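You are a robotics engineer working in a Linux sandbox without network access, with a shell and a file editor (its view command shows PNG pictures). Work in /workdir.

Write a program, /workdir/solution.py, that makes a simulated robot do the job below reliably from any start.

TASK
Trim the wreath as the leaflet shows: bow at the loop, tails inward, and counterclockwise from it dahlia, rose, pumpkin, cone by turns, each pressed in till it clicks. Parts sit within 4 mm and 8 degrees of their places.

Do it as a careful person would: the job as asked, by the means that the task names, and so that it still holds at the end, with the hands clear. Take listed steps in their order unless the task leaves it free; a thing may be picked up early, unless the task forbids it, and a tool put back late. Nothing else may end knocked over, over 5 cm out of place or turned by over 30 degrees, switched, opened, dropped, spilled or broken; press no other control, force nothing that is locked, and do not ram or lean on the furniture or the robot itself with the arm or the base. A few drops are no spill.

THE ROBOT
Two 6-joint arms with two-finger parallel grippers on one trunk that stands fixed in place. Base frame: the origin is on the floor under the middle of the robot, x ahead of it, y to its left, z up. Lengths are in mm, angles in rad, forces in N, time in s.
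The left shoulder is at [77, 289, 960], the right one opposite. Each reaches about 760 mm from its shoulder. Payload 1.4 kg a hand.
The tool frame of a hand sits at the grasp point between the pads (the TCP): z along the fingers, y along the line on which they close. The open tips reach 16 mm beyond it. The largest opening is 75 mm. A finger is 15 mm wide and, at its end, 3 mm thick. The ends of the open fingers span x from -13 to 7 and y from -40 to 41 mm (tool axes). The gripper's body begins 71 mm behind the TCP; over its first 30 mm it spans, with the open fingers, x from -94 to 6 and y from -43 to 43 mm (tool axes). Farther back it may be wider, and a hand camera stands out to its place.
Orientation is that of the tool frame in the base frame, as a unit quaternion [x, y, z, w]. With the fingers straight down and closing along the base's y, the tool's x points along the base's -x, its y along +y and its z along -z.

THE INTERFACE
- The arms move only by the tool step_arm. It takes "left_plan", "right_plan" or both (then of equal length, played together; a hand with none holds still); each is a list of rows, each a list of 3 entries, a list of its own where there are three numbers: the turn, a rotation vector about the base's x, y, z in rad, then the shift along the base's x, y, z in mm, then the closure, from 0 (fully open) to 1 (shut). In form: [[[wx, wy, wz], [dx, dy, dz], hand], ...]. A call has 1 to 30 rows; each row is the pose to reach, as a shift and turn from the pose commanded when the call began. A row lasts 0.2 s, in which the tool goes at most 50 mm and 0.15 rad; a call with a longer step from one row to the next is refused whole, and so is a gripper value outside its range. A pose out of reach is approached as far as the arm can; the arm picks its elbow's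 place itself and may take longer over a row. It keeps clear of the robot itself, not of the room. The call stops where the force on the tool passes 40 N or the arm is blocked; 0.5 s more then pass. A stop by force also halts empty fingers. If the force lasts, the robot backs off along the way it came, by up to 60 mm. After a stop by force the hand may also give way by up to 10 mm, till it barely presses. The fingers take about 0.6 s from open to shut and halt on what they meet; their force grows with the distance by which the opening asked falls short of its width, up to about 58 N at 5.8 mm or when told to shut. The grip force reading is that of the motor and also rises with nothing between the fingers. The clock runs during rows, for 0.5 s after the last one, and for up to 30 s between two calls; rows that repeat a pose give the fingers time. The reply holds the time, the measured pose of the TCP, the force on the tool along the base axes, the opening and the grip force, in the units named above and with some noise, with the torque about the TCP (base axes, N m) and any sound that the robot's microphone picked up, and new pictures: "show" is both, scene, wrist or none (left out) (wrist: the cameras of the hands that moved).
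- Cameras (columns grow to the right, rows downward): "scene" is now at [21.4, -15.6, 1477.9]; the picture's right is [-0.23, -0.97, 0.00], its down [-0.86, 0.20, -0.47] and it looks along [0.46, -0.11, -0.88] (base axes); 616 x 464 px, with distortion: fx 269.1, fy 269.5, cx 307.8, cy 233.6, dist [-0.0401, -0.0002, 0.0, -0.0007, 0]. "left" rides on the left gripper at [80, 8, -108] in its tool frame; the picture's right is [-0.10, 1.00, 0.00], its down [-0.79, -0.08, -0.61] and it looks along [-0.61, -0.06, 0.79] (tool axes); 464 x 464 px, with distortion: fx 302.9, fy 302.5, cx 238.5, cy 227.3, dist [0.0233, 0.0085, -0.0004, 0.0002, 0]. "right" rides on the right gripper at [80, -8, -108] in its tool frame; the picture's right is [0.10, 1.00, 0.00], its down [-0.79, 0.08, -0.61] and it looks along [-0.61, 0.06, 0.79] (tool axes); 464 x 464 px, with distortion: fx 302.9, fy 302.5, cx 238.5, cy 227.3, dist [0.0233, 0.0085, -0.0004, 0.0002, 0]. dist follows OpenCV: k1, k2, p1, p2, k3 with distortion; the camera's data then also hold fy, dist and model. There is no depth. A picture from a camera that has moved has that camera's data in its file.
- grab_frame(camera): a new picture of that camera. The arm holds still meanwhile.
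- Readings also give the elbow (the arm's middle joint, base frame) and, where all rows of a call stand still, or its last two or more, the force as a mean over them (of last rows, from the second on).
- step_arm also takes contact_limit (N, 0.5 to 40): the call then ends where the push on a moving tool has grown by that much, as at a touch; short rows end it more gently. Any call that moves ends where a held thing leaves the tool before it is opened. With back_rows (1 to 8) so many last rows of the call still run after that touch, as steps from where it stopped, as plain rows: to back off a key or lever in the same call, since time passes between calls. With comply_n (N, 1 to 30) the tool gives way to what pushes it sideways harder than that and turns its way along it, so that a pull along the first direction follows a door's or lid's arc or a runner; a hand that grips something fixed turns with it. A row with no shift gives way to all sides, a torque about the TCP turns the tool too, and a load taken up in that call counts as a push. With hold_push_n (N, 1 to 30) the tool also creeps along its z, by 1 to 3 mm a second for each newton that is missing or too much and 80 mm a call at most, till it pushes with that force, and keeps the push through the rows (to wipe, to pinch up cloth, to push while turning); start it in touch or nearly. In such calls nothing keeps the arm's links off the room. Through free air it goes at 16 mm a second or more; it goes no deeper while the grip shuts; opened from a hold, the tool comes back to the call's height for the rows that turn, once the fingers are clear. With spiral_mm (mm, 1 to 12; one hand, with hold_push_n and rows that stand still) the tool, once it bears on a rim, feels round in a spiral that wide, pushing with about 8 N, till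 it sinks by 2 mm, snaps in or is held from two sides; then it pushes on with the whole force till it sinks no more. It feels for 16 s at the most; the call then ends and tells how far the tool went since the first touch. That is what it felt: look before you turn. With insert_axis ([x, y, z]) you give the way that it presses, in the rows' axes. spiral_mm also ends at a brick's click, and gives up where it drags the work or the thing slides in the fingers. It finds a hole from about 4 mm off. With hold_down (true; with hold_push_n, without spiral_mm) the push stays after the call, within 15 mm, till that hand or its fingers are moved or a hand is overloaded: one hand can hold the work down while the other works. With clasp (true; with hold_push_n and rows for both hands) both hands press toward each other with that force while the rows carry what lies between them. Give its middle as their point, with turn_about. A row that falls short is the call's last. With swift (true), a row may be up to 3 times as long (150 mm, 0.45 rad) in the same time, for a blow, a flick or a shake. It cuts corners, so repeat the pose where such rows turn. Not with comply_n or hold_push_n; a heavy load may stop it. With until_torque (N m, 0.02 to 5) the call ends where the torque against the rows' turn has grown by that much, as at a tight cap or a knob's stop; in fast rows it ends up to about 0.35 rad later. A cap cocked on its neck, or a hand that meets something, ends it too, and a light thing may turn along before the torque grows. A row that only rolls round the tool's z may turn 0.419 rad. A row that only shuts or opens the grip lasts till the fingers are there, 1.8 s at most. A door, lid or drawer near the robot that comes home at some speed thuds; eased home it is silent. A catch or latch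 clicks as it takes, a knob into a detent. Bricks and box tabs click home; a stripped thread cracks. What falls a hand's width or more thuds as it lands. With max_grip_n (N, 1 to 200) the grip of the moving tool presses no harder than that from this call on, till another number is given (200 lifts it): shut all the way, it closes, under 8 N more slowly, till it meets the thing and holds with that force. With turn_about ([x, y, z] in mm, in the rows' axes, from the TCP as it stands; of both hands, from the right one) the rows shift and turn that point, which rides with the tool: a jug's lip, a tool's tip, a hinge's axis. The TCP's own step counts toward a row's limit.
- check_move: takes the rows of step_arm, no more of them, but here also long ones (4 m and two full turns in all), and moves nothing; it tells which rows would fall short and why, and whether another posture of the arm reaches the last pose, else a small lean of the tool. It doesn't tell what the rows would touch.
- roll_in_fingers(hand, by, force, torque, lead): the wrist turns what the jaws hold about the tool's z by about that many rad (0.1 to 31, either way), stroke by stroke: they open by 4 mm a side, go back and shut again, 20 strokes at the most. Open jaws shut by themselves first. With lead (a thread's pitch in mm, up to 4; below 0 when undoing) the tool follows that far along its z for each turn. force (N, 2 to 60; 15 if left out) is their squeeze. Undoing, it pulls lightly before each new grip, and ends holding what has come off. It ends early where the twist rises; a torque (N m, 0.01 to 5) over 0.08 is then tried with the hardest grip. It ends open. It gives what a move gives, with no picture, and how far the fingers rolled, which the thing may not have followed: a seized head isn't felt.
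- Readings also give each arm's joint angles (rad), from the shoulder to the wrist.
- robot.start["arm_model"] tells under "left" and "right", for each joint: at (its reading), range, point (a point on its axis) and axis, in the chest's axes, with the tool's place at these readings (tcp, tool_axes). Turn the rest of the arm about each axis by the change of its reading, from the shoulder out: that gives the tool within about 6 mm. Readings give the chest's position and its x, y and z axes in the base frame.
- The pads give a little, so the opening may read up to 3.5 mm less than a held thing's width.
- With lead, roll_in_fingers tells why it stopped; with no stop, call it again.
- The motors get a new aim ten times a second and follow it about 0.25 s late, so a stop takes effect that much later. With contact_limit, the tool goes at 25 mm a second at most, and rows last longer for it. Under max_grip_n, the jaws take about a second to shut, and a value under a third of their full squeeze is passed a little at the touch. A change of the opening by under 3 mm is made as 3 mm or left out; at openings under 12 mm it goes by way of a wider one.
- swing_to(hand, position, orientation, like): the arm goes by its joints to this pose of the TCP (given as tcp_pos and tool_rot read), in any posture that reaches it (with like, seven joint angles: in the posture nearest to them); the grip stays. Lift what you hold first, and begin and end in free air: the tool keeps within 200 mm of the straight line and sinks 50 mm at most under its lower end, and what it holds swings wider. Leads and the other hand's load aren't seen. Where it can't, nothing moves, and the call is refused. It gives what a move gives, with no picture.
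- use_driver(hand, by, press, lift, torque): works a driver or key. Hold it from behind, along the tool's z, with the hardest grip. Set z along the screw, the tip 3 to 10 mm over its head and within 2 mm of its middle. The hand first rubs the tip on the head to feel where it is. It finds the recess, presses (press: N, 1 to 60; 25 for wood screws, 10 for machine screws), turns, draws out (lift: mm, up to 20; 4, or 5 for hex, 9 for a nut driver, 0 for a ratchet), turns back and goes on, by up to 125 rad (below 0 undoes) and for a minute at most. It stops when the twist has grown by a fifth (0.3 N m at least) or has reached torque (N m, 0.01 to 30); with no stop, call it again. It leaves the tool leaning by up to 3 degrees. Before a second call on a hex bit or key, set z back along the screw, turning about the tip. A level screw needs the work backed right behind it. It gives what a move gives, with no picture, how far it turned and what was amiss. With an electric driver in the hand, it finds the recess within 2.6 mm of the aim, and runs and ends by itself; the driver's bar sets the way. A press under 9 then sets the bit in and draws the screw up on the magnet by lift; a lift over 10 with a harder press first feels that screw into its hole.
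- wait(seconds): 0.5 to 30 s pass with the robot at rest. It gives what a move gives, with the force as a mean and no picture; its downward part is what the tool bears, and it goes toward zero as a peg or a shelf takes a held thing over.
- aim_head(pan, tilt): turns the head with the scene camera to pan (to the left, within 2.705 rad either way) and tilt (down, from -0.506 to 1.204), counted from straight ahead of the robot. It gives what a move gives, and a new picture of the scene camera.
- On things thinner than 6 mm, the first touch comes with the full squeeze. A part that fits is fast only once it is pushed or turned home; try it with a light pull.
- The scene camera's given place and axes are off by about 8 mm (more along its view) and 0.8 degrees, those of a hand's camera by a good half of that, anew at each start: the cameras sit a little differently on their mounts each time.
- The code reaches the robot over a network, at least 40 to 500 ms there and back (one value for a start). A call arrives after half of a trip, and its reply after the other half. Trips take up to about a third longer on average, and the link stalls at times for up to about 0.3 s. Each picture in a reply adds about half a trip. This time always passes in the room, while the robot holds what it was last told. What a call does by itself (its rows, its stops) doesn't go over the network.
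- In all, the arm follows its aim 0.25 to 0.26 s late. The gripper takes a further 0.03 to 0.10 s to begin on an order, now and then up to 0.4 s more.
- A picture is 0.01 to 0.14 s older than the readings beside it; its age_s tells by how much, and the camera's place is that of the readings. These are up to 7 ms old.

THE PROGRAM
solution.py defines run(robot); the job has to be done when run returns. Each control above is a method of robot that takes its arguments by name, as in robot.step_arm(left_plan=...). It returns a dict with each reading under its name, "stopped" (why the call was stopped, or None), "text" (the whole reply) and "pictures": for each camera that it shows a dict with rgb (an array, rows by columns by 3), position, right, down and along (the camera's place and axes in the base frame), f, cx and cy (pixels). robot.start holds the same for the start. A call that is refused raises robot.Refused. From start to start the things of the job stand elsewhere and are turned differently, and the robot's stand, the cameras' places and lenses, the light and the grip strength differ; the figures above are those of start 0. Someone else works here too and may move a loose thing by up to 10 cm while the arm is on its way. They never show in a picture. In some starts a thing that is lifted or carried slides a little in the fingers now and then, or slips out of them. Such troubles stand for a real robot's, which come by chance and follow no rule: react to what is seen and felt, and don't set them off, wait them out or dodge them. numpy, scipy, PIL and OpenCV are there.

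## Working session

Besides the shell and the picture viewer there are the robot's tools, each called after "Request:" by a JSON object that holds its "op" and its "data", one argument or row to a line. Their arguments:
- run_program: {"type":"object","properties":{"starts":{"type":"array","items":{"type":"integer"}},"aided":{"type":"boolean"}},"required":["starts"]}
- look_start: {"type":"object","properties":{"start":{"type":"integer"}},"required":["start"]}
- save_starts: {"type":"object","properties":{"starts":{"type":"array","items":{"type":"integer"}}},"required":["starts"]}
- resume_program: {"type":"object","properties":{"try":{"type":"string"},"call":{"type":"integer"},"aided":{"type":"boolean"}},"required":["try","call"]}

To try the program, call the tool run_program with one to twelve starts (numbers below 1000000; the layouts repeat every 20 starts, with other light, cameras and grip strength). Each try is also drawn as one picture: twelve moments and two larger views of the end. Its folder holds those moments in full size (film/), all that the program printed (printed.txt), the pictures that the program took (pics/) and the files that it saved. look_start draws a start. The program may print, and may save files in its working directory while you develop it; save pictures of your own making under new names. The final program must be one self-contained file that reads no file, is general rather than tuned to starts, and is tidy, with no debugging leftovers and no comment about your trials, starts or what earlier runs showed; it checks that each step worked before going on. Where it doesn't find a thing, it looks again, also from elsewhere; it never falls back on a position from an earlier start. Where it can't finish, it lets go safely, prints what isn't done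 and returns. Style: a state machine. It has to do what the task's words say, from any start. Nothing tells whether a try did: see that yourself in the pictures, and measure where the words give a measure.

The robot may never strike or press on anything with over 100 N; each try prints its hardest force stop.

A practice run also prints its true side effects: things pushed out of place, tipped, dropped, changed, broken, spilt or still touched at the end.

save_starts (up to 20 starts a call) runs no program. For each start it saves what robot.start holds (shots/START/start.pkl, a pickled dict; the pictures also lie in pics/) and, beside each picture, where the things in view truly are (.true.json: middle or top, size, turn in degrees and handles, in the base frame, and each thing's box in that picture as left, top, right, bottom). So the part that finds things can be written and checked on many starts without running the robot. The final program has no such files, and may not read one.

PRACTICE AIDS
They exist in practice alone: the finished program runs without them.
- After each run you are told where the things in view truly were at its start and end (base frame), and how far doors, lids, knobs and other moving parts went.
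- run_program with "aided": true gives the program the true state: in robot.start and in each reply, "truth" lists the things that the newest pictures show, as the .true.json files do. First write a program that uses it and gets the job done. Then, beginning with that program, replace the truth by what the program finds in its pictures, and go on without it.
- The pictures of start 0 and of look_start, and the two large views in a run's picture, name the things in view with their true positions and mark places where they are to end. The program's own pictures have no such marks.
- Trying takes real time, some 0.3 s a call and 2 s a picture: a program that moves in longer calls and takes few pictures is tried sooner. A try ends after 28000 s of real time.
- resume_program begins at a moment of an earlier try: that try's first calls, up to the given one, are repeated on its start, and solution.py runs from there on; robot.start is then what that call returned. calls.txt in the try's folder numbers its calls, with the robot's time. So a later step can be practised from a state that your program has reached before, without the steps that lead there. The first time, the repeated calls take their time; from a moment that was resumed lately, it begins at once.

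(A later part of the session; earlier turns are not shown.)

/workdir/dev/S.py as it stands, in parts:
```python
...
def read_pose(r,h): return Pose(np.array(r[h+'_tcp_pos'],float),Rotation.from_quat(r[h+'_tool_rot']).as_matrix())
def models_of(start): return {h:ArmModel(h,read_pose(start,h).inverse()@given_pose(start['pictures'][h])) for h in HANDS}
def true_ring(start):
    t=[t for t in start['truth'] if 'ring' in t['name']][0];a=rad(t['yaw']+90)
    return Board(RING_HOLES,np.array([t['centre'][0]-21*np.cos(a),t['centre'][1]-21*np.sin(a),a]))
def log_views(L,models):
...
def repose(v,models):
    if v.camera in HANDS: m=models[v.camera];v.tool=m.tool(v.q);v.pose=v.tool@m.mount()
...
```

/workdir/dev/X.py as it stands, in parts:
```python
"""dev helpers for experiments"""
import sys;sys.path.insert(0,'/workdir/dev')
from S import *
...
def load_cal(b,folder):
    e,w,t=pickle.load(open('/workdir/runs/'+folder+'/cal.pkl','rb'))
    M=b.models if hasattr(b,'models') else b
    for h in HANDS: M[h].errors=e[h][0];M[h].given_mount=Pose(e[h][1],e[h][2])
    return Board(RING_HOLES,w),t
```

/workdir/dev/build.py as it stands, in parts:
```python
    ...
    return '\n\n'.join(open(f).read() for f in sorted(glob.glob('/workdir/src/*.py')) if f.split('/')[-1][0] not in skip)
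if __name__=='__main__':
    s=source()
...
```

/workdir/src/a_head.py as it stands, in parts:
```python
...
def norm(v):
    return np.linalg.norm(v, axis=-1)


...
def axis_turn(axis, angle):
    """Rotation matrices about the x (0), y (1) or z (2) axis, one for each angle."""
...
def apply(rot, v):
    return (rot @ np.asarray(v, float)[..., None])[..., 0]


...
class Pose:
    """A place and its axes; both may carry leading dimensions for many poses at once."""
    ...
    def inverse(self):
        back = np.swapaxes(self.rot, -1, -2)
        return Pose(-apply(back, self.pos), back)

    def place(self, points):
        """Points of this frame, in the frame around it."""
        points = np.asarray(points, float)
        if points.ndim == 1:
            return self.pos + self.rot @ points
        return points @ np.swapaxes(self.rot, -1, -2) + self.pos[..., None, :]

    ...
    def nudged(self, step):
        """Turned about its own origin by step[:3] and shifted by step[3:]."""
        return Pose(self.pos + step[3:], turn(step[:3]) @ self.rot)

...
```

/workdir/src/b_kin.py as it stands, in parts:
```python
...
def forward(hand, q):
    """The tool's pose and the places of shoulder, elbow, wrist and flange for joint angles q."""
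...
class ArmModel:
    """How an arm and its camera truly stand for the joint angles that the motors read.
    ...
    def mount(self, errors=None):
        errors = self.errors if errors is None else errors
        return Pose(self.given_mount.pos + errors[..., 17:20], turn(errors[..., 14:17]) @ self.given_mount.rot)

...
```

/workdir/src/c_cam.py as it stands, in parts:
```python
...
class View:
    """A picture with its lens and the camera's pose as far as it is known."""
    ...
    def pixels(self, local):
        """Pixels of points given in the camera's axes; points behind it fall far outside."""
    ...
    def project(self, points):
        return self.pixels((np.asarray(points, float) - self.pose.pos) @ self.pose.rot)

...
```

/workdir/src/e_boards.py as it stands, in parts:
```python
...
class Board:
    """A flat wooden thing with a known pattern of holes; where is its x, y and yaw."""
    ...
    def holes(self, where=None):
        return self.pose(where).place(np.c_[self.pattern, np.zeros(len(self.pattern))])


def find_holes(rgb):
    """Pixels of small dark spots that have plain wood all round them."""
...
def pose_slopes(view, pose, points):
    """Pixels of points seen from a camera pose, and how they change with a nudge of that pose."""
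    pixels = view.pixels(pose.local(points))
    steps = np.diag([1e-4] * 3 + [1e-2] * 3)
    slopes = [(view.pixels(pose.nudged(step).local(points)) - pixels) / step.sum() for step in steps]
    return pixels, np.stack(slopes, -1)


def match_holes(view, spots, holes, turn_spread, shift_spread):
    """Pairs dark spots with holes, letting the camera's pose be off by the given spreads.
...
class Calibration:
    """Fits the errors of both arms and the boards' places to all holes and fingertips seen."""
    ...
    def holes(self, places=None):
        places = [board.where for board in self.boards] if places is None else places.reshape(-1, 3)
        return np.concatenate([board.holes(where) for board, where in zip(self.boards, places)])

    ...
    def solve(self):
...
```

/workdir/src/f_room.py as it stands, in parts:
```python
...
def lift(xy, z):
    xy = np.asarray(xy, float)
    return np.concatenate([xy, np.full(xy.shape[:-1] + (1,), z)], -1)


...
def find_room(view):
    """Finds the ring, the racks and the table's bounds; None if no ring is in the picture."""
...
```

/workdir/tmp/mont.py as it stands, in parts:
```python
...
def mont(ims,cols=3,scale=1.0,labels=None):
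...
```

Request:
{"op": "run_program", "data": {
  "starts": [0,3,4,7,13],
  "aided": true
}}

```text
start 0: the program ran to its end; ended at 204 s after 104 calls; force stops 0; side effects: none; picture: runs/008_start0/film.png
truly, at the start (base frame, mm): wreath ring middle [431.0, -80.0, 749.0], turned -90.0 degrees; dahlia pick middle [486.0, -563.0, 762.0], turned -58.0 degrees; rose pick middle [358.0, 236.0, 770.0], turned -90.0 degrees; pumpkin pick middle [435.0, -315.0, 776.0], turned -90.0 degrees; cone pick middle [276.0, 282.0, 759.0], turned -78.0 degrees; dahlia pick middle [506.0, 291.0, 762.0], turned -48.0 degrees; rose pick middle [518.0, 156.0, 770.0], turned -90.0 degrees; pumpkin pick middle [336.0, -483.0, 758.0], turned -30.0 degrees; cone pick middle [275.0, -315.0, 781.0], turned -90.0 degrees; dahlia pick middle [545.0, -470.0, 762.0], turned -161.0 degrees; rose pick middle [438.0, 156.0, 770.0], turned -90.0 degrees; pumpkin pick middle [217.0, 149.0, 758.0], turned 118.0 degrees; cone pick middle [599.0, 241.0, 760.0], turned -53.0 degrees; dahlia pick middle [226.0, -475.0, 762.0], turned 166.0 degrees; rose pick middle [358.0, 156.0, 770.0], turned -90.0 degrees; pumpkin pick middle [561.0, -269.0, 762.0], turned 54.0 degrees
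truly, at the end (base frame, mm): wreath ring middle [431.0, -80.0, 749.0], turned -90.0 degrees; dahlia pick middle [486.0, -563.0, 762.0], turned -58.0 degrees; rose pick middle [358.0, 236.0, 770.0], turned -90.0 degrees; pumpkin pick middle [435.0, -315.0, 776.0], turned -90.0 degrees; cone pick middle [276.0, 282.0, 759.0], turned -78.0 degrees; dahlia pick middle [506.0, 291.0, 762.0], turned -48.0 degrees; rose pick middle [518.0, 156.0, 770.0], turned -90.0 degrees; pumpkin pick middle [336.0, -483.0, 758.0], turned -30.0 degrees; cone pick middle [275.0, -315.0, 781.0], turned -90.0 degrees; dahlia pick middle [545.0, -470.0, 762.0], turned -161.0 degrees; rose pick middle [438.0, 156.0, 770.0], turned -90.0 degrees; pumpkin pick middle [217.0, 149.0, 758.0], turned 118.0 degrees; cone pick middle [599.0, 241.0, 760.0], turned -53.0 degrees; dahlia pick middle [226.0, -475.0, 762.0], turned 166.0 degrees; rose pick middle [358.0, 156.0, 770.0], turned -90.0 degrees; pumpkin pick middle [561.0, -269.0, 762.0], turned 54.0 degrees

start 3: the program ran to its end; ended at 216 s after 118 calls; force stops 0; side effects: none; picture: runs/008_start3/film.png
truly, at the start (base frame, mm): wreath ring middle [431.0, 20.0, 749.0], turned -90.0 degrees; dahlia pick middle [343.0, -342.0, 754.0], turned 83.0 degrees; rose pick middle [317.0, 412.0, 751.0], turned -111.0 degrees; cone pick middle [210.0, 319.0, 760.0], turned -146.0 degrees; dahlia pick middle [569.0, 294.0, 762.0], turned 12.0 degrees; rose pick middle [427.0, 416.0, 764.0], turned 178.0 degrees; pumpkin pick middle [343.0, -153.0, 762.0], turned 131.0 degrees; cone pick middle [275.0, -215.0, 781.0], turned -90.0 degrees; dahlia pick middle [564.0, -220.0, 752.0], turned -65.0 degrees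; rose pick middle [438.0, 256.0, 770.0], turned -90.0 degrees; pumpkin pick middle [211.0, 262.0, 762.0], turned 103.0 degrees; cone pick middle [557.0, 412.0, 759.0], turned 16.0 degrees; dahlia pick middle [253.0, -389.0, 762.0], turned 53.0 degrees; rose pick middle [358.0, 256.0, 770.0], turned -90.0 degrees; cone pick middle [435.0, -295.0, 781.0], turned -90.0 degrees; ribbon bow middle [366.0, -425.0, 753.0], turned -27.0 degrees
truly, at the end (base frame, mm): wreath ring middle [431.0, 20.0, 749.0], turned -90.0 degrees; dahlia pick middle [343.0, -342.0, 754.0], turned 83.0 degrees; rose pick middle [317.0, 412.0, 751.0], turned -111.0 degrees; pumpkin pick middle [534.0, -450.0, 758.0], turned -43.0 degrees; cone pick middle [210.0, 319.0, 760.0], turned -146.0 degrees; dahlia pick middle [569.0, 294.0, 762.0], turned 12.0 degrees; rose pick middle [427.0, 416.0, 764.0], turned 178.0 degrees; pumpkin pick middle [343.0, -153.0, 762.0], turned 131.0 degrees; cone pick middle [275.0, -215.0, 781.0], turned -90.0 degrees; dahlia pick middle [564.0, -220.0, 752.0], turned -65.0 degrees; rose pick middle [438.0, 256.0, 770.0], turned -90.0 degrees; pumpkin pick middle [211.0, 262.0, 762.0], turned 103.0 degrees; cone pick middle [557.0, 412.0, 759.0], turned 16.0 degrees; dahlia pick middle [253.0, -389.0, 762.0], turned 53.0 degrees; rose pick middle [358.0, 256.0, 770.0], turned -90.0 degrees; pumpkin pick middle [602.0, -279.0, 758.0], turned 98.0 degrees

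start 4: the program ran to its end; ended at 212 s after 118 calls; force stops 0; side effects: none; picture: runs/008_start4/film.png
truly, at the start (base frame, mm): wreath ring middle [482.0, -26.0, 749.0], turned -82.0 degrees; rose pick middle [292.0, 362.0, 764.0], turned 111.0 degrees; pumpkin pick middle [275.0, -400.0, 758.0], turned 14.0 degrees; cone pick middle [482.0, 367.0, 760.0], turned 21.0 degrees; dahlia pick middle [486.0, 284.0, 768.0], turned -90.0 degrees; rose pick middle [581.0, 359.0, 764.0], turned -24.0 degrees; pumpkin pick middle [405.0, -265.0, 776.0], turned -90.0 degrees; cone pick middle [352.0, -415.0, 760.0], turned -111.0 degrees; rose pick middle [642.0, 252.0, 764.0], turned -29.0 degrees; pumpkin pick middle [325.0, 205.0, 776.0], turned -90.0 degrees; cone pick middle [565.0, 285.0, 781.0], turned -90.0 degrees; dahlia pick middle [375.0, -466.0, 762.0], turned 180.0 degrees; rose pick middle [408.0, 206.0, 770.0], turned -90.0 degrees; cone pick middle [485.0, -345.0, 781.0], turned -90.0 degrees; ribbon bow middle [476.0, -476.0, 760.0], turned 154.0 degrees; cream pumpkin slat middle [605.0, 613.0, 817.0], turned 0.0 degrees
truly, at the end (base frame, mm): wreath ring middle [482.0, -26.0, 749.0], turned -82.0 degrees; dahlia pick middle [748.0, -344.0, 762.0], turned -44.0 degrees; rose pick middle [292.0, 362.0, 764.0], turned 111.0 degrees; pumpkin pick middle [275.0, -400.0, 758.0], turned 14.0 degrees; cone pick middle [482.0, 367.0, 760.0], turned 21.0 degrees; dahlia pick middle [486.0, 284.0, 768.0], turned -90.0 degrees; rose pick middle [581.0, 359.0, 764.0], turned -24.0 degrees; pumpkin pick middle [405.0, -265.0, 776.0], turned -90.0 degrees; cone pick middle [352.0, -415.0, 760.0], turned -111.0 degrees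; dahlia pick middle [566.0, -346.0, 768.0], turned -90.0 degrees; rose pick middle [642.0, 252.0, 764.0], turned -29.0 degrees; pumpkin pick middle [325.0, 205.0, 776.0], turned -90.0 degrees; cone pick middle [565.0, 285.0, 781.0], turned -90.0 degrees; dahlia pick middle [375.0, -466.0, 762.0], turned 180.0 degrees; rose pick middle [408.0, 206.0, 770.0], turned -90.0 degrees; pumpkin pick middle [642.0, -321.0, 758.0], turned 109.0 degrees

start 7: the program ran to its end; ended at 214 s after 108 calls; force stops 0; side effects: none; picture: runs/008_start7/film.png
truly, at the start (base frame, mm): wreath ring middle [508.0, 75.0, 749.0], turned -90.0 degrees; dahlia pick middle [486.0, -315.0, 754.0], turned -126.0 degrees; rose pick middle [496.0, 464.0, 764.0], turned 158.0 degrees; pumpkin pick middle [510.0, -114.0, 758.0], turned 20.0 degrees; cone pick middle [357.0, 449.0, 761.0], turned 153.0 degrees; dahlia pick middle [707.0, 362.0, 762.0], turned 65.0 degrees; rose pick middle [737.0, 446.0, 764.0], turned 131.0 degrees; pumpkin pick middle [430.0, -321.0, 758.0], turned 54.0 degrees; cone pick middle [375.0, -165.0, 781.0], turned -90.0 degrees; dahlia pick middle [616.0, -246.0, 768.0], turned -90.0 degrees; rose pick middle [538.0, 306.0, 770.0], turned -90.0 degrees; pumpkin pick middle [375.0, 305.0, 776.0], turned -90.0 degrees; cone pick middle [615.0, 385.0, 781.0], turned -90.0 degrees; dahlia pick middle [376.0, -246.0, 768.0], turned -90.0 degrees; rose pick middle [458.0, 306.0, 770.0], turned -90.0 degrees; cone pick middle [744.0, -201.0, 762.0], turned -157.0 degrees
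truly, at the end (base frame, mm): wreath ring middle [508.0, 75.0, 749.0], turned -90.0 degrees; dahlia pick middle [486.0, -315.0, 754.0], turned -126.0 degrees; rose pick middle [496.0, 464.0, 764.0], turned 158.0 degrees; pumpkin pick middle [510.0, -114.0, 758.0], turned 20.0 degrees; cone pick middle [357.0, 449.0, 761.0], turned 153.0 degrees; dahlia pick middle [707.0, 362.0, 762.0], turned 65.0 degrees; rose pick middle [737.0, 446.0, 764.0], turned 131.0 degrees; pumpkin pick middle [430.0, -321.0, 758.0], turned 54.0 degrees; cone pick middle [375.0, -165.0, 781.0], turned -90.0 degrees; dahlia pick middle [616.0, -246.0, 768.0], turned -90.0 degrees; rose pick middle [538.0, 306.0, 770.0], turned -90.0 degrees; pumpkin pick middle [375.0, 305.0, 776.0], turned -90.0 degrees; cone pick middle [615.0, 385.0, 781.0], turned -90.0 degrees; dahlia pick middle [376.0, -246.0, 768.0], turned -90.0 degrees; rose pick middle [458.0, 306.0, 770.0], turned -90.0 degrees; pumpkin pick middle [756.0, -313.0, 758.0], turned -47.0 degrees

start 13: the program ran to its end; ended at 199 s after 104 calls; force stops 0; side effects: none; picture: runs/008_start13/film.png
truly, at the start (base frame, mm): wreath ring middle [531.0, -30.0, 749.0], turned -90.0 degrees; dahlia pick middle [534.0, -381.0, 762.0], turned 63.0 degrees; rose pick middle [336.0, 280.0, 764.0], turned 167.0 degrees; pumpkin pick middle [679.0, -481.0, 758.0], turned -83.0 degrees; cone pick middle [389.0, 349.0, 760.0], turned -64.0 degrees; dahlia pick middle [536.0, 284.0, 768.0], turned -90.0 degrees; rose pick middle [666.0, 194.0, 764.0], turned -18.0 degrees; pumpkin pick middle [435.0, -431.0, 758.0], turned 102.0 degrees; cone pick middle [375.0, -265.0, 781.0], turned -90.0 degrees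; dahlia pick middle [696.0, -310.0, 762.0], turned -140.0 degrees; rose pick middle [746.0, 263.0, 764.0], turned 129.0 degrees; pumpkin pick middle [450.0, 353.0, 758.0], turned -159.0 degrees; cone pick middle [606.0, 329.0, 763.0], turned 112.0 degrees; dahlia pick middle [376.0, -346.0, 768.0], turned -90.0 degrees; rose pick middle [458.0, 206.0, 770.0], turned -90.0 degrees; pumpkin pick middle [573.0, -214.0, 758.0], turned 18.0 degrees
truly, at the end (base frame, mm): wreath ring middle [531.0, -30.0, 749.0], turned -90.0 degrees; dahlia pick middle [534.0, -381.0, 762.0], turned 63.0 degrees; rose pick middle [336.0, 280.0, 764.0], turned 167.0 degrees; pumpkin pick middle [679.0, -481.0, 758.0], turned -83.0 degrees; cone pick middle [389.0, 349.0, 760.0], turned -64.0 degrees; dahlia pick middle [536.0, 284.0, 768.0], turned -90.0 degrees; rose pick middle [666.0, 194.0, 764.0], turned -18.0 degrees; pumpkin pick middle [435.0, -431.0, 758.0], turned 102.0 degrees; cone pick middle [375.0, -265.0, 781.0], turned -90.0 degrees; dahlia pick middle [696.0, -310.0, 762.0], turned -140.0 degrees; rose pick middle [746.0, 263.0, 764.0], turned 129.0 degrees; pumpkin pick middle [450.0, 353.0, 758.0], turned -159.0 degrees; cone pick middle [606.0, 329.0, 763.0], turned 112.0 degrees; dahlia pick middle [376.0, -346.0, 768.0], turned -90.0 degrees; rose pick middle [458.0, 206.0, 770.0], turned -90.0 degrees; pumpkin pick middle [573.0, -214.0, 758.0], turned 18.0 degrees
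```

```bash
cd /workdir && for s in 0 3 4 7 13; do echo == $s; grep -E "^\[|cand|NO WAY|no view|leant|blocked|short" runs/008_start$s/dev.txt | cut -c1-220; grep holes runs/008_start$s/dev.txt | awk '{printf $2" "}'; echo; grep "VIEW ribbon" runs/008_start$s/dev.txt | awk '{printf $NF" "}'; echo; done; cat > tmp/d1.py <<'EOF'
import sys;sys.path.insert(0,'/workdir/dev')
from X import *
def load(run):
    L=pickle.load(open('/workdir/runs/%s/log.pkl'%run,'rb'));M=models_of(L[0][2])
    e,w,t=pickle.load(open('/workdir/runs/'+run+'/cal.pkl','rb'))
    for h in HANDS: M[h].errors=e[h][0]
    V=log_views(L,M)
    for v in V: repose(v,M)
    room=find_room([v for v in V if v.camera=='scene'][1])
    scene_boards=[b.holes() for b in [room.ring]+room.racks]
    for b,x in zip([room.ring]+room.racks,w): b.where=x
    T=[]
    for n,k,r in L:
        for t in r.get('truth',[]):
            if ('pick' in t['name'] or 'bow' in t['name']) and not any(u['name']==t['name'] and norm(np.array(u['centre'])-t['centre'])<10 for u in T): T.append(t)
    return L,M,V,room,T,np.vstack(scene_boards)
if __name__=='__main__':
  for s in (0,3,4,7,13):
    L,M,V,room,T,_=load('008_start%d'%s);holes=np.vstack([b.holes() for b in [room.ring]+room.racks])
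    print(s,len(T),'ring err',room.ring.where-true_ring(L[0][2]).where,[r.where*[1,1,57.3] for r in room.racks])
    for h in HANDS:
        print(h,np.degrees(M[h].errors[:9]),M[h].errors[9:12],np.degrees(M[h].errors[12:17]),M[h].errors[17:])
        res=[]
        for v in V:
            if v.camera!=h or v.call<4: continue
            sp=find_holes(v.rgb)
            if not len(sp): continue
            d=norm(sp[:,None]-v.project(holes));ok=d.min(1)<8
            if ok.any(): res.append(np.median(d.min(1)[ok]))
        print('   ',np.round(res,1))
EOF
python3 tmp/d1.py
```

```text
== 0
[406.5  -72.     0.02] [array([389.5 , 197.5 ,   0.02]), array([ 394.  , -339.  ,    0.02])] [ 334. -466.    0.] [656.5  -47.     0.07] -522.0 194.0
left 526 candidates
right 920 candidates
15 6 9 4 7 11 14 4 4 15 10 14 7 12 15 11 15 13 

== 3
[414.  26.   0.] [array([401. , 303.5,   0. ]), array([ 400. , -249.5,    0. ])] [ 438. -382.    0.] [714.    36.     0.17] -462.0 192.0
left 798 candidates
right 687 candidates
 #49 step_arm left {} 14 [-16.5  13.2  -4.5] -> [205.2, 298.2, 879.1] F [0.4, 0.3, 0.6] w 75.0 0.1 t 89.5 ["left hand out of reach, approached as far as the arm can: row 8 (row 8: the arm would meet the robot's body; sho
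12 9 0 8 13 5 11 6 5 17 12 11 10 11 15 13 9 8 
93 95 97 99 101 
== 4
[473.   -40.     0.16] [array([453.  , 237.  ,   0.02]), array([ 461., -322.,    0.])] [ 504. -458.    0.] [773.    -5.     0.03] -568.0 254.0
left 479 candidates
right 639 candidates
16 12 11 8 14 13 8 6 8 14 15 6 9 9 13 8 5 8 
93 95 97 99 101 
== 7
[491.   67.5   0. ] [array([500.5, 337.5,   0. ]), array([ 502.5, -214.5,    0. ])] [ 540. -350.    0.] [786.   137.5    0.07] -458.0 300.0
left 621 candidates
right 384 candidates
16 11 0 6 9 11 11 6 8 16 14 12 12 13 12 13 11 10 

== 13
[517. -32.   0.] [array([499.5, 247. ,   0. ]), array([ 508.5, -314.5,    0. ])] [ 546. -454.    0.] [822.    -7.    -0.24] -488.0 298.0
left 395 candidates
right 510 candidates
16 10 12 9 15 10 7 5 8 14 16 10 15 14 13 13 15 16 

0 16 ring err [-3.42  4.58 -0.  ] [array([392.55, 199.59,  -0.3 ]), array([ 390.76, -350.45,   -0.2 ])]
left [-0.58  0.04 -0.34 -0.98 -3.26  3.78  0.02 -0.01  0.12] [-8.82 13.03 -0.86] [ 0.47 -0.4   0.45 -0.24  0.06] [-1.92  4.65  1.9 ]
    [1.1 0.7 1.  2.6 1.5 1.  2.  0.7 1.2 4.  4.2 2.6 1.1 2.5 4.6 2.5 1.9 2.1 3.9 2.3 3.5 2.2 1.5]
right [-0.26  0.16  0.44  2.52 -0.07 -0.78  0.02  0.01  0.35] [ 8.95  5.39 -3.17] [ 0.18 -0.63 -0.51 -0.41 -0.29] [-0.69  2.97 -0.68]
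    [0.6 0.8 0.4 0.9 2.3 1.2 1.2 0.9 1.8 3.4 1.7 0.9 2.  3.2 2.4 2.3 5.6 4.5 3.8]
3 17 ring err [ 2.53 -5.27 -0.  ] [array([398.13, 290.56,  -0.08]), array([ 405.73, -222.44,   -0.91])]
left [-0.06  0.58  0.01 -1.59 -1.3   3.05  0.01  0.01  0.21] [-2.26  1.06 -1.73] [-0.12 -0.93  0.17  0.56  0.22] [4.   2.12 0.13]
    [0.4 1.1 0.7 0.3 0.3 0.6 0.6 1.2 0.4 1.5 2.  1.1 0.8 1.9 5.5 1.9 3.4 2.1 1.6 2.5 2.4 4.4 0.9 2.7]
right [-0.15  0.25 -0.2  -0.03  0.04  0.17  0.03  0.01  0.32] [ 0.25 -5.18  1.67] [-0.5  -0.47  0.48  0.11 -0.16] [1.12 0.03 7.61]
    [1.1 0.4 0.7 1.  0.6 1.6 0.8 0.5 0.2 2.4 2.3 1.  2.2]
4 17 ring err [ 7.17 -7.13  0.01] [array([450.03, 238.22,   0.64]), array([ 453.73, -312.35,    0.49])]
left [ 0.34  0.85 -0.47  3.78  2.33  0.41  0.02 -0.01  0.19] [ 17.79 -10.11  -5.44] [ 0.11 -1.   -0.23 -0.22 -0.06] [-6.22 -1.32  4.92]
    [0.9 0.4 0.3 1.  1.2 2.2 0.4 0.6 0.6 3.4 6.4 2.9 2.5 1.8 3.4 2.2 2.5 3.6 1.7]
right [ 0.3   0.42  0.04 -1.06 -0.29  0.1   0.   -0.01  0.26] [  3.64 -11.25   0.34] [-0.11 -0.47  0.17  0.36 -0.08] [-1.74 -4.65  4.75]
    [1.7 1.  1.4 1.  0.7 1.  0.4 1.  0.8 3.5 4.5 3.7 4.6 5.8 2.7 3.4 1.3 4.1 5.5 2.4 5.9]
7 16 ring err [ 1.97 -4.96  0.01] [array([496.56, 340.03,   0.31]), array([ 498.49, -209.68,    0.25])]
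left [-0.06  0.79  0.22 -0.01  0.24  0.48  0.01 -0.    0.19] [ 2.19 -5.04  1.45] [-0.11 -0.74  0.   -0.07 -0.02] [-1.65  1.52  8.09]
    [1.1 0.7 0.7 0.9 0.6 0.9 0.8 1.  0.8 2.4 2.7 0.7 2.8 0.7 2.2 2.  4.4 2.5 4.2 1. ]
right [-0.42  0.16  0.24  1.91 -1.88 -0.75  0.02 -0.01  0.15] [12.22 -9.23 -1.12] [-0.08 -0.27  0.14  0.12 -0.26] [ 4.12 -1.32 -2.2 ]
    [0.8 2.  0.3 1.6 1.3 0.8 0.5 0.6 0.4 2.2 2.  3.  2.3 2.8 1.6 2.5 1.8 1.7 2.1 1.5 4.3 2.9 1.8]
13 15 ring err [ 4.02 -4.37 -0.  ] [array([500.58, 241.54,  -0.22]), array([ 498.22, -308.4 ,   -0.19])]
left [-0.11  0.25 -0.01  3.94 -1.28  2.44  0.03 -0.    0.18] [21.03  2.41 -3.47] [-0.12 -0.35 -0.24  0.05  0.22] [-1.73 -3.25  2.69]
    [0.6 1.4 0.6 0.6 0.7 0.8 0.6 1.  0.7 4.3 2.6 6.5 3.5 2.2 2.  2.  1.2 1.5 1.7 1.5 2.  2.4]
right [ 0.35  0.3   0.52 -1.81  2.09 -1.41  0.02  0.02  0.13] [-3.5   0.08  0.9 ] [-0.02 -1.01  0.28 -0.56 -0.  ] [-8.33 -5.18  3.06]
    [1.1 2.1 0.9 1.  1.7 2.7 0.2 0.9 0.8 3.7 1.3 0.8 5.5 4.5 2.2 3.6 1.4 2.1 2.4 4.3 7. ]
```

```bash
cd /workdir && cat > tmp/d2.py <<'EOF'
from d1 import *
def draw(v,room):
    im=v.rgb[...,::-1].copy();im=cv2.resize(im,None,fx=1.3,fy=1.3,interpolation=cv2.INTER_CUBIC)
    def line(P,c=(0,255,0)): cv2.polylines(im,[np.int32((v.project(P)+.5)*1.3*8-4)],False,c,1,cv2.LINE_AA,3)
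    for b in [room.ring]+room.racks:
        for i,u in enumerate(v.project(b.holes())): cv2.circle(im,np.int32((u+.5)*1.3),4,(0,0,255) if i==0 else (255,0,0),1)
    P=Pose(lift(room.leaflet[:2],740),axis_turn(2,room.leaflet[2]));a=np.array([0,210,0]);line(P.place([a,-a,-a+LEAFLET_RISE,a+LEAFLET_RISE,a]))
    line([[900,room.wall,740],[room.front,room.wall,740],[room.front,room.left,740],[900,room.left,740]])
    line(lift(room.block[:2]+np.array([[1,1],[1,-1],[-1,-1],[-1,1],[1,1]])*28,760))
    return im[40:520]
if __name__=='__main__':
  ims=[]
  for s in (0,3,4,13):
    L=pickle.load(open('/workdir/runs/008_start%d/log.pkl'%s,'rb'));v=View('scene',L[3][2]['pictures']['scene']);ims.append(draw(v,find_room(v)))
  cv2.imwrite('/workdir/tmp/m.png',mont(ims,2))
EOF
python3 tmp/d2.py; grep "would meet" runs/008_start3/dev.txt
```

```text
 #49 step_arm left {} 14 [-16.5  13.2  -4.5] -> [205.2, 298.2, 879.1] F [0.4, 0.3, 0.6] w 75.0 0.1 t 89.5 ["left hand out of reach, approached as far as the arm can: row 8 (row 8: the arm would meet the robot's body; short by 3.0 mm and 0.175 rad)"]
```

View /workdir/tmp/m.png

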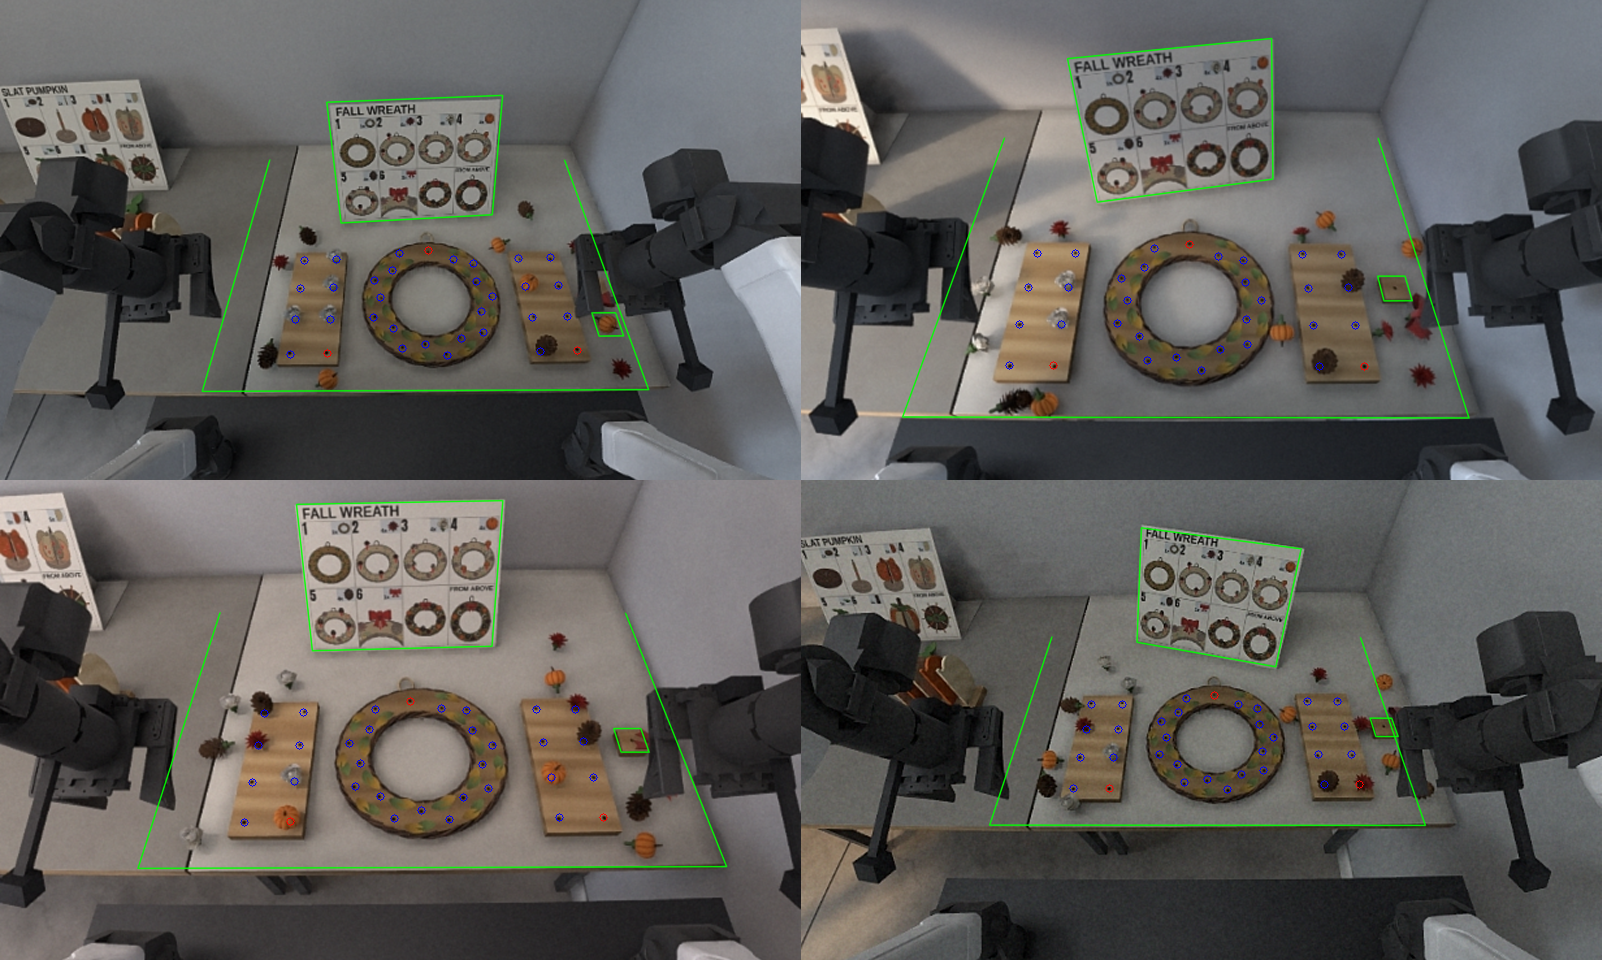

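```bash
cd /workdir && cat > tmp/d3.py <<'EOF'
from d1 import *
out={}
for s in (0,3,4,7,13):
    L=pickle.load(open('/workdir/runs/008_start%d/log.pkl'%s,'rb'));M=models_of(L[0][2]);V=log_views(L,M)
    room=find_room([v for v in V if v.camera=='scene'][1]);C=Calibration(M,[room.ring]+room.racks)
    V=[v for v in V if v.camera in HANDS and v.call>3];rows=[]
    for v in V:
        repose(v,M);taken=sum(x.camera==v.camera for x,_,_ in C.sightings);spots=find_holes(v.rgb);H=C.holes()
        sc,a,b,pose=match_holes(v,spots,H,rad(3. if taken<3 else 1.2),14. if taken<3 else 8.)
        ok=sc>4 and len(a)>=.7*len(spots)
        if s==3 and v.call<42: print(v.call,v.camera,len(spots),round(sc,1),b,v.pose.gap(pose))
        if ok:
            C.sightings.append((v,b,spots[a]))
            if len(C.sightings)<22: C.solve()
    C.solve();C.solve()
    print(s,[r.where*[1,1,57.3] for r in C.boards])
    for h in HANDS:
        r=[];r2=[]
        for v,b,px in C.sightings:
            if v.camera==h:
                repose(v,M);r.append(np.sqrt(np.mean((v.project(C.holes()[b])-px)**2)))
                e,sl=pose_slopes(v,v.pose,C.holes()[b]);A=sl.reshape(-1,6);m=(px-e).ravel();x=np.linalg.lstsq(A,m,rcond=None)[0];r2.append(np.sqrt(np.sum((m-A@x)**2)/(len(m)-6)))
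        print('  ',h,np.round(r,1),'\n     free',np.round(r2,2))
    out[s]=([(v.camera,v.call,v.q,v.focal,v.centre,v.dist,b,px,L[v.call][2]['pictures'][v.camera]['age_s'],v.qs) for v,b,px in C.sightings],{h:(M[h].errors,M[h].given_mount.pos,M[h].given_mount.rot) for h in HANDS},[b.where for b in C.boards])
pickle.dump(out,open('/workdir/tmp/sight.pkl','wb'))
EOF
python3 tmp/d3.py
```

```text
0 [array([406.28, -75.29,  -0.26]), array([393.54, 199.45,  -0.35]), array([ 390.23, -350.09,   -0.25])]
   left [0.5 1.4 0.5 0.8 1.  1.6 1.  0.7 0.3 0.5] 
     free [0.21 0.19 0.23 0.16 0.14 0.1  0.17 0.21 0.22 0.32]
   right [0.5 0.7 0.5 0.6 1.6 0.9 0.8 0.4 1.4 0.5 1.2] 
     free [0.08 0.11 0.32 0.15 0.22 0.13 0.11 0.23 0.22 0.25 0.14]
5 left 13 11.2 [ 5  3  4  6  7  2  8  1  9  0 10 16] (np.float64(12.539194810600145), np.float64(0.055031943377674135))
7 left 10 8.5 [ 2  1  8  9 16 10 14 12 13] (np.float64(2.9650984276032424), np.float64(0.005852115105827811))
9 left 7 4.8 [7 6 5 4 3] (np.float64(6.146663782667205), np.float64(0.008492124834749743))
11 left 8 7.7 [ 8 14  7  6  5  4  2  3] (np.float64(3.3027918078446805), np.float64(0.006431771329380869))
13 left 13 11.8 [ 8 14  7 15  6 16  5  0  4  2  3  1 20] (np.float64(1.3472145793065762), np.float64(0.0021274002914017064))
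15 left 7 3.5 [ 5  4  3  2 23] (np.float64(8.64749585054087), np.float64(0.025553159596281114))
17 left 11 10.6 [ 1  3  2  4  0  5 16  6 15  7  8] (np.float64(0.781644607262782), np.float64(0.004307184320193962))
19 left 6 3.6 [18 20 22 17  5 28] (np.float64(14.499663258213054), np.float64(0.04194739642508386))
21 left 5 4.8 [24 22 20 23 17] (np.float64(3.7037800953032836), np.float64(0.0020923111330369195))
24 right 18 15.9 [ 9 11 10  8  7 12 13  6 18  5 14  4 21  3  2 16  1  0] (np.float64(9.4745693205337), np.float64(0.02116721263350322))
26 right 14 11.5 [ 5 11  4 12  3  2 13  1 14  0 16 15] (np.float64(3.263516654168526), np.float64(0.007331530046946836))
28 right 13 10.6 [ 3  2 10  1 11  0 12 16 14 15 13 32 31] (np.float64(7.558333189591741), np.float64(0.0146366447253702))
30 right 10 9.6 [ 9  4  3 10  2  1 11 12 14 13] (np.float64(2.1048323938121265), np.float64(0.009332765687837594))
32 right 12 10.4 [32  7 14 15  6 16  0  5  4  2  1 22] (np.float64(3.2328128207631197), np.float64(0.010223446966595794))
34 right 16 14.3 [ 1 12  2 11  3 23  4 24 10  5 22  6  8  7 17] (np.float64(1.1969803417460376), np.float64(0.006940104539733046))
36 right 13 12.5 [ 0 16 14  1 13  2 12  3 11  6  8  9  7] (np.float64(1.2946728809381411), np.float64(0.002020734785399934))
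38 right 15 8.6 [27 28 30 32 13 11 12 10 15  9  8  7 21] (np.float64(10.163675714856272), np.float64(0.01893098251913156))
40 right 13 10.8 [27 32 30 28 13 15 14 12 16 11  0  2] (np.float64(6.105378345266547), np.float64(0.013231836075951438))
3 [array([414.04,  23.8 ,  -0.01]), array([399.67, 298.99,   0.02]), array([ 399.46, -251.17,    0.01])]
   left [0.7 0.9 0.4 0.3 0.5 0.7 0.5 0.9 0.6 0.7 1.7 0.8] 
     free [0.22 0.16 0.14 0.14 0.21 0.15 0.13 0.3  0.17 0.47 0.2  0.45]
   right [1.  0.4 0.8 1.7 0.8 1.1 0.6 1.  0.7 1.  0.6 0.5] 
     free [0.58 0.14 0.29 0.18 0.5  0.25 0.13 0.65 0.31 0.41 0.35 0.39]
4 [array([468.17, -36.03,   8.67]), array([449.93, 238.04,   0.53]), array([ 453.43, -312.27,    0.48])]
   left [0.8 0.3 0.4 1.1 1.  1.8 0.3 0.6 0.7 1.5 1.2] 
     free [0.2  0.19 0.25 0.27 0.26 0.14 0.12 0.19 0.38 0.32 0.4 ]
   right [1.2 0.7 0.5 0.7 0.8 0.7 0.4 0.4 0.5 1.3] 
     free [0.22 0.29 0.27 0.27 0.15 0.18 0.08 0.02 0.26 0.19]
7 [array([488.69,  70.15,   0.39]), array([496.37, 339.65,   0.26]), array([ 498.15, -209.47,    0.25])]
   left [0.2 0.5 0.6 0.4 0.4 0.7 0.1 1.  0.3 0.8 2. ] 
     free [0.11 0.15 0.08 0.17 0.23 0.08 0.08 0.21 0.17 0.15 0.16]
   right [0.7 1.3 0.3 0.8 0.6 0.5 0.9 0.7 0.2 0.2 0.5 0.8 0.8 0.8 0.5 0.6 1.  0.8 1.4 0.6] 
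     free [0.2  0.21 0.07 0.08 0.21 0.37 0.31 0.21 0.18 0.11 0.19 0.1  0.19 0.22 0.4  0.2  0.34 0.22 0.26 0.24]
13 [array([513.96, -34.01,  -0.22]), array([500.5 , 240.91,  -0.3 ]), array([ 498.57, -308.2 ,   -0.23])]
   left [0.8 1.4 0.5 1.3 0.4 0.2 0.9 0.8 0.5 1.7 0.2 1.4 0.6 0.4 0.8] 
     free [0.13 0.15 0.27 1.02 0.13 0.14 0.08 0.11 0.3  0.18 0.09 0.29 0.08 0.31 0.29]
   right [0.8 1.3 0.7 0.5 1.5 2.2 0.3 0.6 0.7 1.2 0.6 0.9 1.7] 
     free [0.1  0.27 0.28 0.24 0.25 0.08 0.17 0.14 0.24 0.25 0.17 0.08 0.45]
```

```bash
cd /workdir && cat > tmp/d4.py <<'EOF'
from d1 import *
from scipy.optimize import least_squares
S=pickle.load(open('/workdir/tmp/sight.pkl','rb'))
def axes(h,q):
    s=HANDS[h];tool,J=forward(h,q);r=axis_turn(2,-s*q[0]);a1=-s*UP;ay=r[:,1]
    r4=r@axis_turn(1,q[1]+q[2]-np.pi/2+q[3]);a5=s*r4[:,2];a6=-s*tool.rot[:,2]
    return tool,J,[a1,ay,ay,ay,a5,a6]
def torques(h,q):
    tool,J,A=axes(h,q);com=tool.place([-44+8.,0,-96.]);g=np.array([0,0,-.00981])
    return np.array([0,0,0]+[np.cross(com-J[k],g)@A[i] for i,k in ((3,2),(4,3),(5,3))])
D={}
for s,(sg,E,W) in S.items():
    L=pickle.load(open('/workdir/runs/008_start%d/log.pkl'%s,'rb'));play={h:np.zeros(6) for h in HANDS};PL={};prev=L[0][2]
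    for i,(n,k,r) in enumerate(L):
        if n=='step_arm':
            h='left' if 'left_plan' in k else 'right';P0=read_pose(prev,h);qp=inverse(h,P0)
            for row in k[h+'_plan']:
                q=inverse(h,P0.nudged(np.r_[row[0],row[1]]));play[h]=np.clip(play[h]+(q-qp)/.004,-1,1);qp=q
        if 'left_tcp_pos' in r: prev=r
        PL[i]={h:play[h].copy() for h in HANDS}
    for h in HANDS:
        d=[]
        for cam,call,q,f,c,dist,idx,px,age,qs in sg:
            if cam!=h: continue
            v=View(cam,L[call][2]['pictures'][cam]);v.rgb=None
            m=ArmModel(h,Pose(E[h][1],E[h][2]));q=inverse(h,v.pose@m.given_mount.inverse())
            d.append((v,q,idx,px,PL[call][h],torques(h,q),age))
        m.errors=E[h][0];D[s,h]=(m,d,np.vstack([Board(p,w).holes() for p,w in zip((RING_HOLES,RACK_HOLES,RACK_HOLES),W)]))
    del L
pickle.dump({k:(m.errors,m.given_mount.pos,m.given_mount.rot,[(v.focal,v.centre,v.dist,*x) for v,*x in d],H) for k,(m,d,H) in D.items()},open('/workdir/tmp/sight2.pkl','wb'))
EOF
python3 tmp/d4.py; cat > tmp/d5.py <<'EOF'
from d1 import *
from scipy.optimize import least_squares
D=pickle.load(open('/workdir/tmp/sight2.pkl','rb'))
def fit(feats,show=False):
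    out=[];X=[]
    for (s,h),(e0,mp,mr,d,H) in D.items():
        m=ArmModel(h,Pose(mp,mr));v=View.__new__(View);v.focal,v.centre,v.dist=d[0][:3]
        Q=np.array([x[3] for x in d]);PLY=np.array([x[6] for x in d]);TQ=np.array([x[7] for x in d])
        vi=np.concatenate([[i]*len(x[4]) for i,x in enumerate(d)]);P=np.vstack([H[x[4]] for x in d]);px=np.vstack([x[5] for x in d])
        F=[(j,f(Q,PLY,TQ)) for j,f in feats]
        def res(x):
            q=Q.copy()
            for (j,f),a in zip(F,x[20:]): q[:,j]+=f*rad(a)
            e=m.PRIOR+x[:20]*m.SPREAD;cam=(m.tool(q,e)@m.mount(e))[vi]
            return np.r_[(v.pixels(apply(np.swapaxes(cam.rot,1,2),P-cam.pos))-px).ravel()/.4,x[:20],x[20:]/1.]
        r=least_squares(res,np.r_[(e0-m.PRIOR)/m.SPREAD,np.zeros(len(F))],loss='soft_l1',f_scale=2,max_nfev=15)
        out.append(np.sqrt(np.mean(np.minimum(np.abs(r.fun[:px.size]*.4),3)**2)));X.append(r.x[20:])
    if show: print(np.array(X))
    return np.array(out),np.array(X)
B=lambda j:(j,lambda Q,P,T:P[:,j])
G=lambda j:(j,lambda Q,P,T:T[:,j])
GS=lambda j:(j,lambda Q,P,T:np.tanh(T[:,j]/.1))
SC=lambda j:(j,lambda Q,P,T:Q[:,j]-Q[:,j].mean())
if __name__=='__main__':
  print('base',fit([B(0)])[0])
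  for name,f in [('B%d'%j,B(j)) for j in range(1,6)]+[('G%d'%j,G(j)) for j in (3,4,5)]+[('GS%d'%j,GS(j)) for j in (3,4,5)]+[('SC%d'%j,SC(j)) for j in range(6)]:
    o,X=fit([B(0),f]);print(name,o.mean().round(3),X[:,1])
EOF
python3 tmp/d5.py
```

```text
base [0.52 0.54 0.52 0.67 0.63 0.52 0.6  0.52 0.53 0.61]
B1 0.554 [ 0.07  0.02 -0.04  0.   -0.01 -0.08 -0.07 -0.05 -0.03 -0.06]
B2 0.551 [-0.05 -0.   -0.03 -0.02  0.05 -0.07 -0.    0.03  0.02  0.02]
B3 0.546 [ 0.09  0.    0.04  0.07 -0.05  0.11  0.04 -0.05  0.04  0.03]
B4 0.531 [-0.06 -0.16 -0.06  0.02 -0.09 -0.04 -0.   -0.01  0.01 -0.14]
B5 0.563 [ 0.   -0.02 -0.01  0.   -0.04 -0.05 -0.1   0.05  0.01  0.01]
G3 0.555 [-0.06 -1.21  0.42  0.55  0.69 -0.14  0.19 -0.58  0.07  0.05]
G4 0.505 [1.1  1.03 0.97 0.26 0.61 0.77 1.26 0.98 0.73 0.96]
G5 0.566 [ 0.11 -0.73 -0.3   0.29  0.24  0.7   0.46 -0.3   0.77  0.08]
GS3 0.546 [ 0.13  0.14  0.05  0.14 -0.12  0.05  0.12  0.08  0.14  0.25]
GS4 0.495 [0.12 0.24 0.1  0.17 0.17 0.28 0.24 0.12 0.15 0.07]
GS5 0.566 [ 0.03 -0.13 -0.07  0.05  0.05  0.13  0.1  -0.04  0.11  0.  ]
SC0 0.56 [-0.06 -0.12  0.06 -0.03  0.11  0.02 -0.03  0.14  0.15 -0.24]
SC1 0.56 [-0.28 -0.1  -0.38 -0.04  0.15 -0.23 -0.21 -0.5  -0.77 -0.03]
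SC2 0.544 [-0.47 -0.03 -0.23 -0.52 -0.37 -0.29 -0.5  -0.26 -0.16 -0.06]
SC3 0.553 [0.37 0.25 0.18 0.56 0.35 0.39 0.24 0.24 0.42 0.13]
SC4 0.509 [-0.62 -0.5  -0.76 -0.44 -0.48 -0.47 -0.72 -0.58 -0.63 -0.54]
SC5 0.565 [ 0.02  0.03 -0.   -0.04 -0.01 -0.04 -0.03 -0.01 -0.03  0.  ]
```

```bash
cd /workdir && cat > tmp/d6.py <<'EOF'
from d5 import *
def full(Q):
    return Q
def SIN(j,k,ph): return (j,lambda Q,P,T:np.sin(k*Q[:,j]+ph))
def MIX(j,c): return (j,lambda Q,P,T:np.tanh((T[:,j]-c*P[:,j])/.02))
C={**{'B%d'%j:B(j) for j in range(1,6)},**{'G%d'%j:G(j) for j in (3,4,5)},**{'GS%d'%j:GS(j) for j in (3,4,5)},**{'SC%d'%j:SC(j) for j in range(6)},**{'M%d_%g'%(j,c):MIX(j,c) for j in (3,4,5) for c in (0,.05,.15)}}
cur=[B(0)];names=['B0']
for it in range(5):
    r={n:fit(cur+[f]) for n,f in C.items() if n not in names}
    o=sorted(r,key=lambda n:r[n][0].mean());print([(n,round(r[n][0].mean(),3)) for n in o[:5]]);n=o[0];cur.append(C[n]);names.append(n)
print(names);print(r[n][1]);print(r[n][0])
EOF
time python3 tmp/d6.py
```

```text
[('M4_0.05', np.float64(0.487)), ('GS4', np.float64(0.495)), ('G4', np.float64(0.505)), ('M4_0', np.float64(0.509)), ('SC4', np.float64(0.509))]
[('GS4', np.float64(0.461)), ('G4', np.float64(0.461)), ('GS3', np.float64(0.462)), ('M3_0', np.float64(0.464)), ('SC4', np.float64(0.465))]
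[('GS3', np.float64(0.436)), ('M3_0', np.float64(0.439)), ('M3_0.05', np.float64(0.44)), ('G4', np.float64(0.44)), ('SC4', np.float64(0.444))]
[('G4', np.float64(0.414)), ('M4_0', np.float64(0.417)), ('SC4', np.float64(0.417)), ('B2', np.float64(0.426)), ('B1', np.float64(0.427))]
[('M4_0', np.float64(0.4)), ('B2', np.float64(0.403)), ('B3', np.float64(0.404)), ('G3', np.float64(0.404)), ('M3_0', np.float64(0.405))]
['B0', 'M4_0.05', 'GS4', 'GS3', 'G4', 'M4_0']
[[-0.09  0.15  0.24  0.15  0.44 -0.26]
 [-0.09  0.9   0.4   0.11  0.16 -1.06]
 [-0.09  0.11 -0.15  0.09  0.98  0.02]
 [-0.08 -0.04  0.1   0.18  0.37  0.13]
 [-0.08  0.18  0.55 -0.07  0.   -0.28]
 [-0.11  0.35  1.06  0.04 -0.23 -1.04]
 [-0.07  0.28 -0.85  0.11  0.47  0.58]
 [-0.1  -0.02  0.07  0.12  0.97 -0.02]
 [-0.11  0.25  0.43  0.15  0.2  -0.46]
 [-0.03  0.1  -0.56  0.36  1.17  0.31]]
[0.38 0.31 0.41 0.51 0.46 0.36 0.28 0.41 0.42 0.47]
real	2m44.908s
user	2m58.060s
sys	0m0.178s
```

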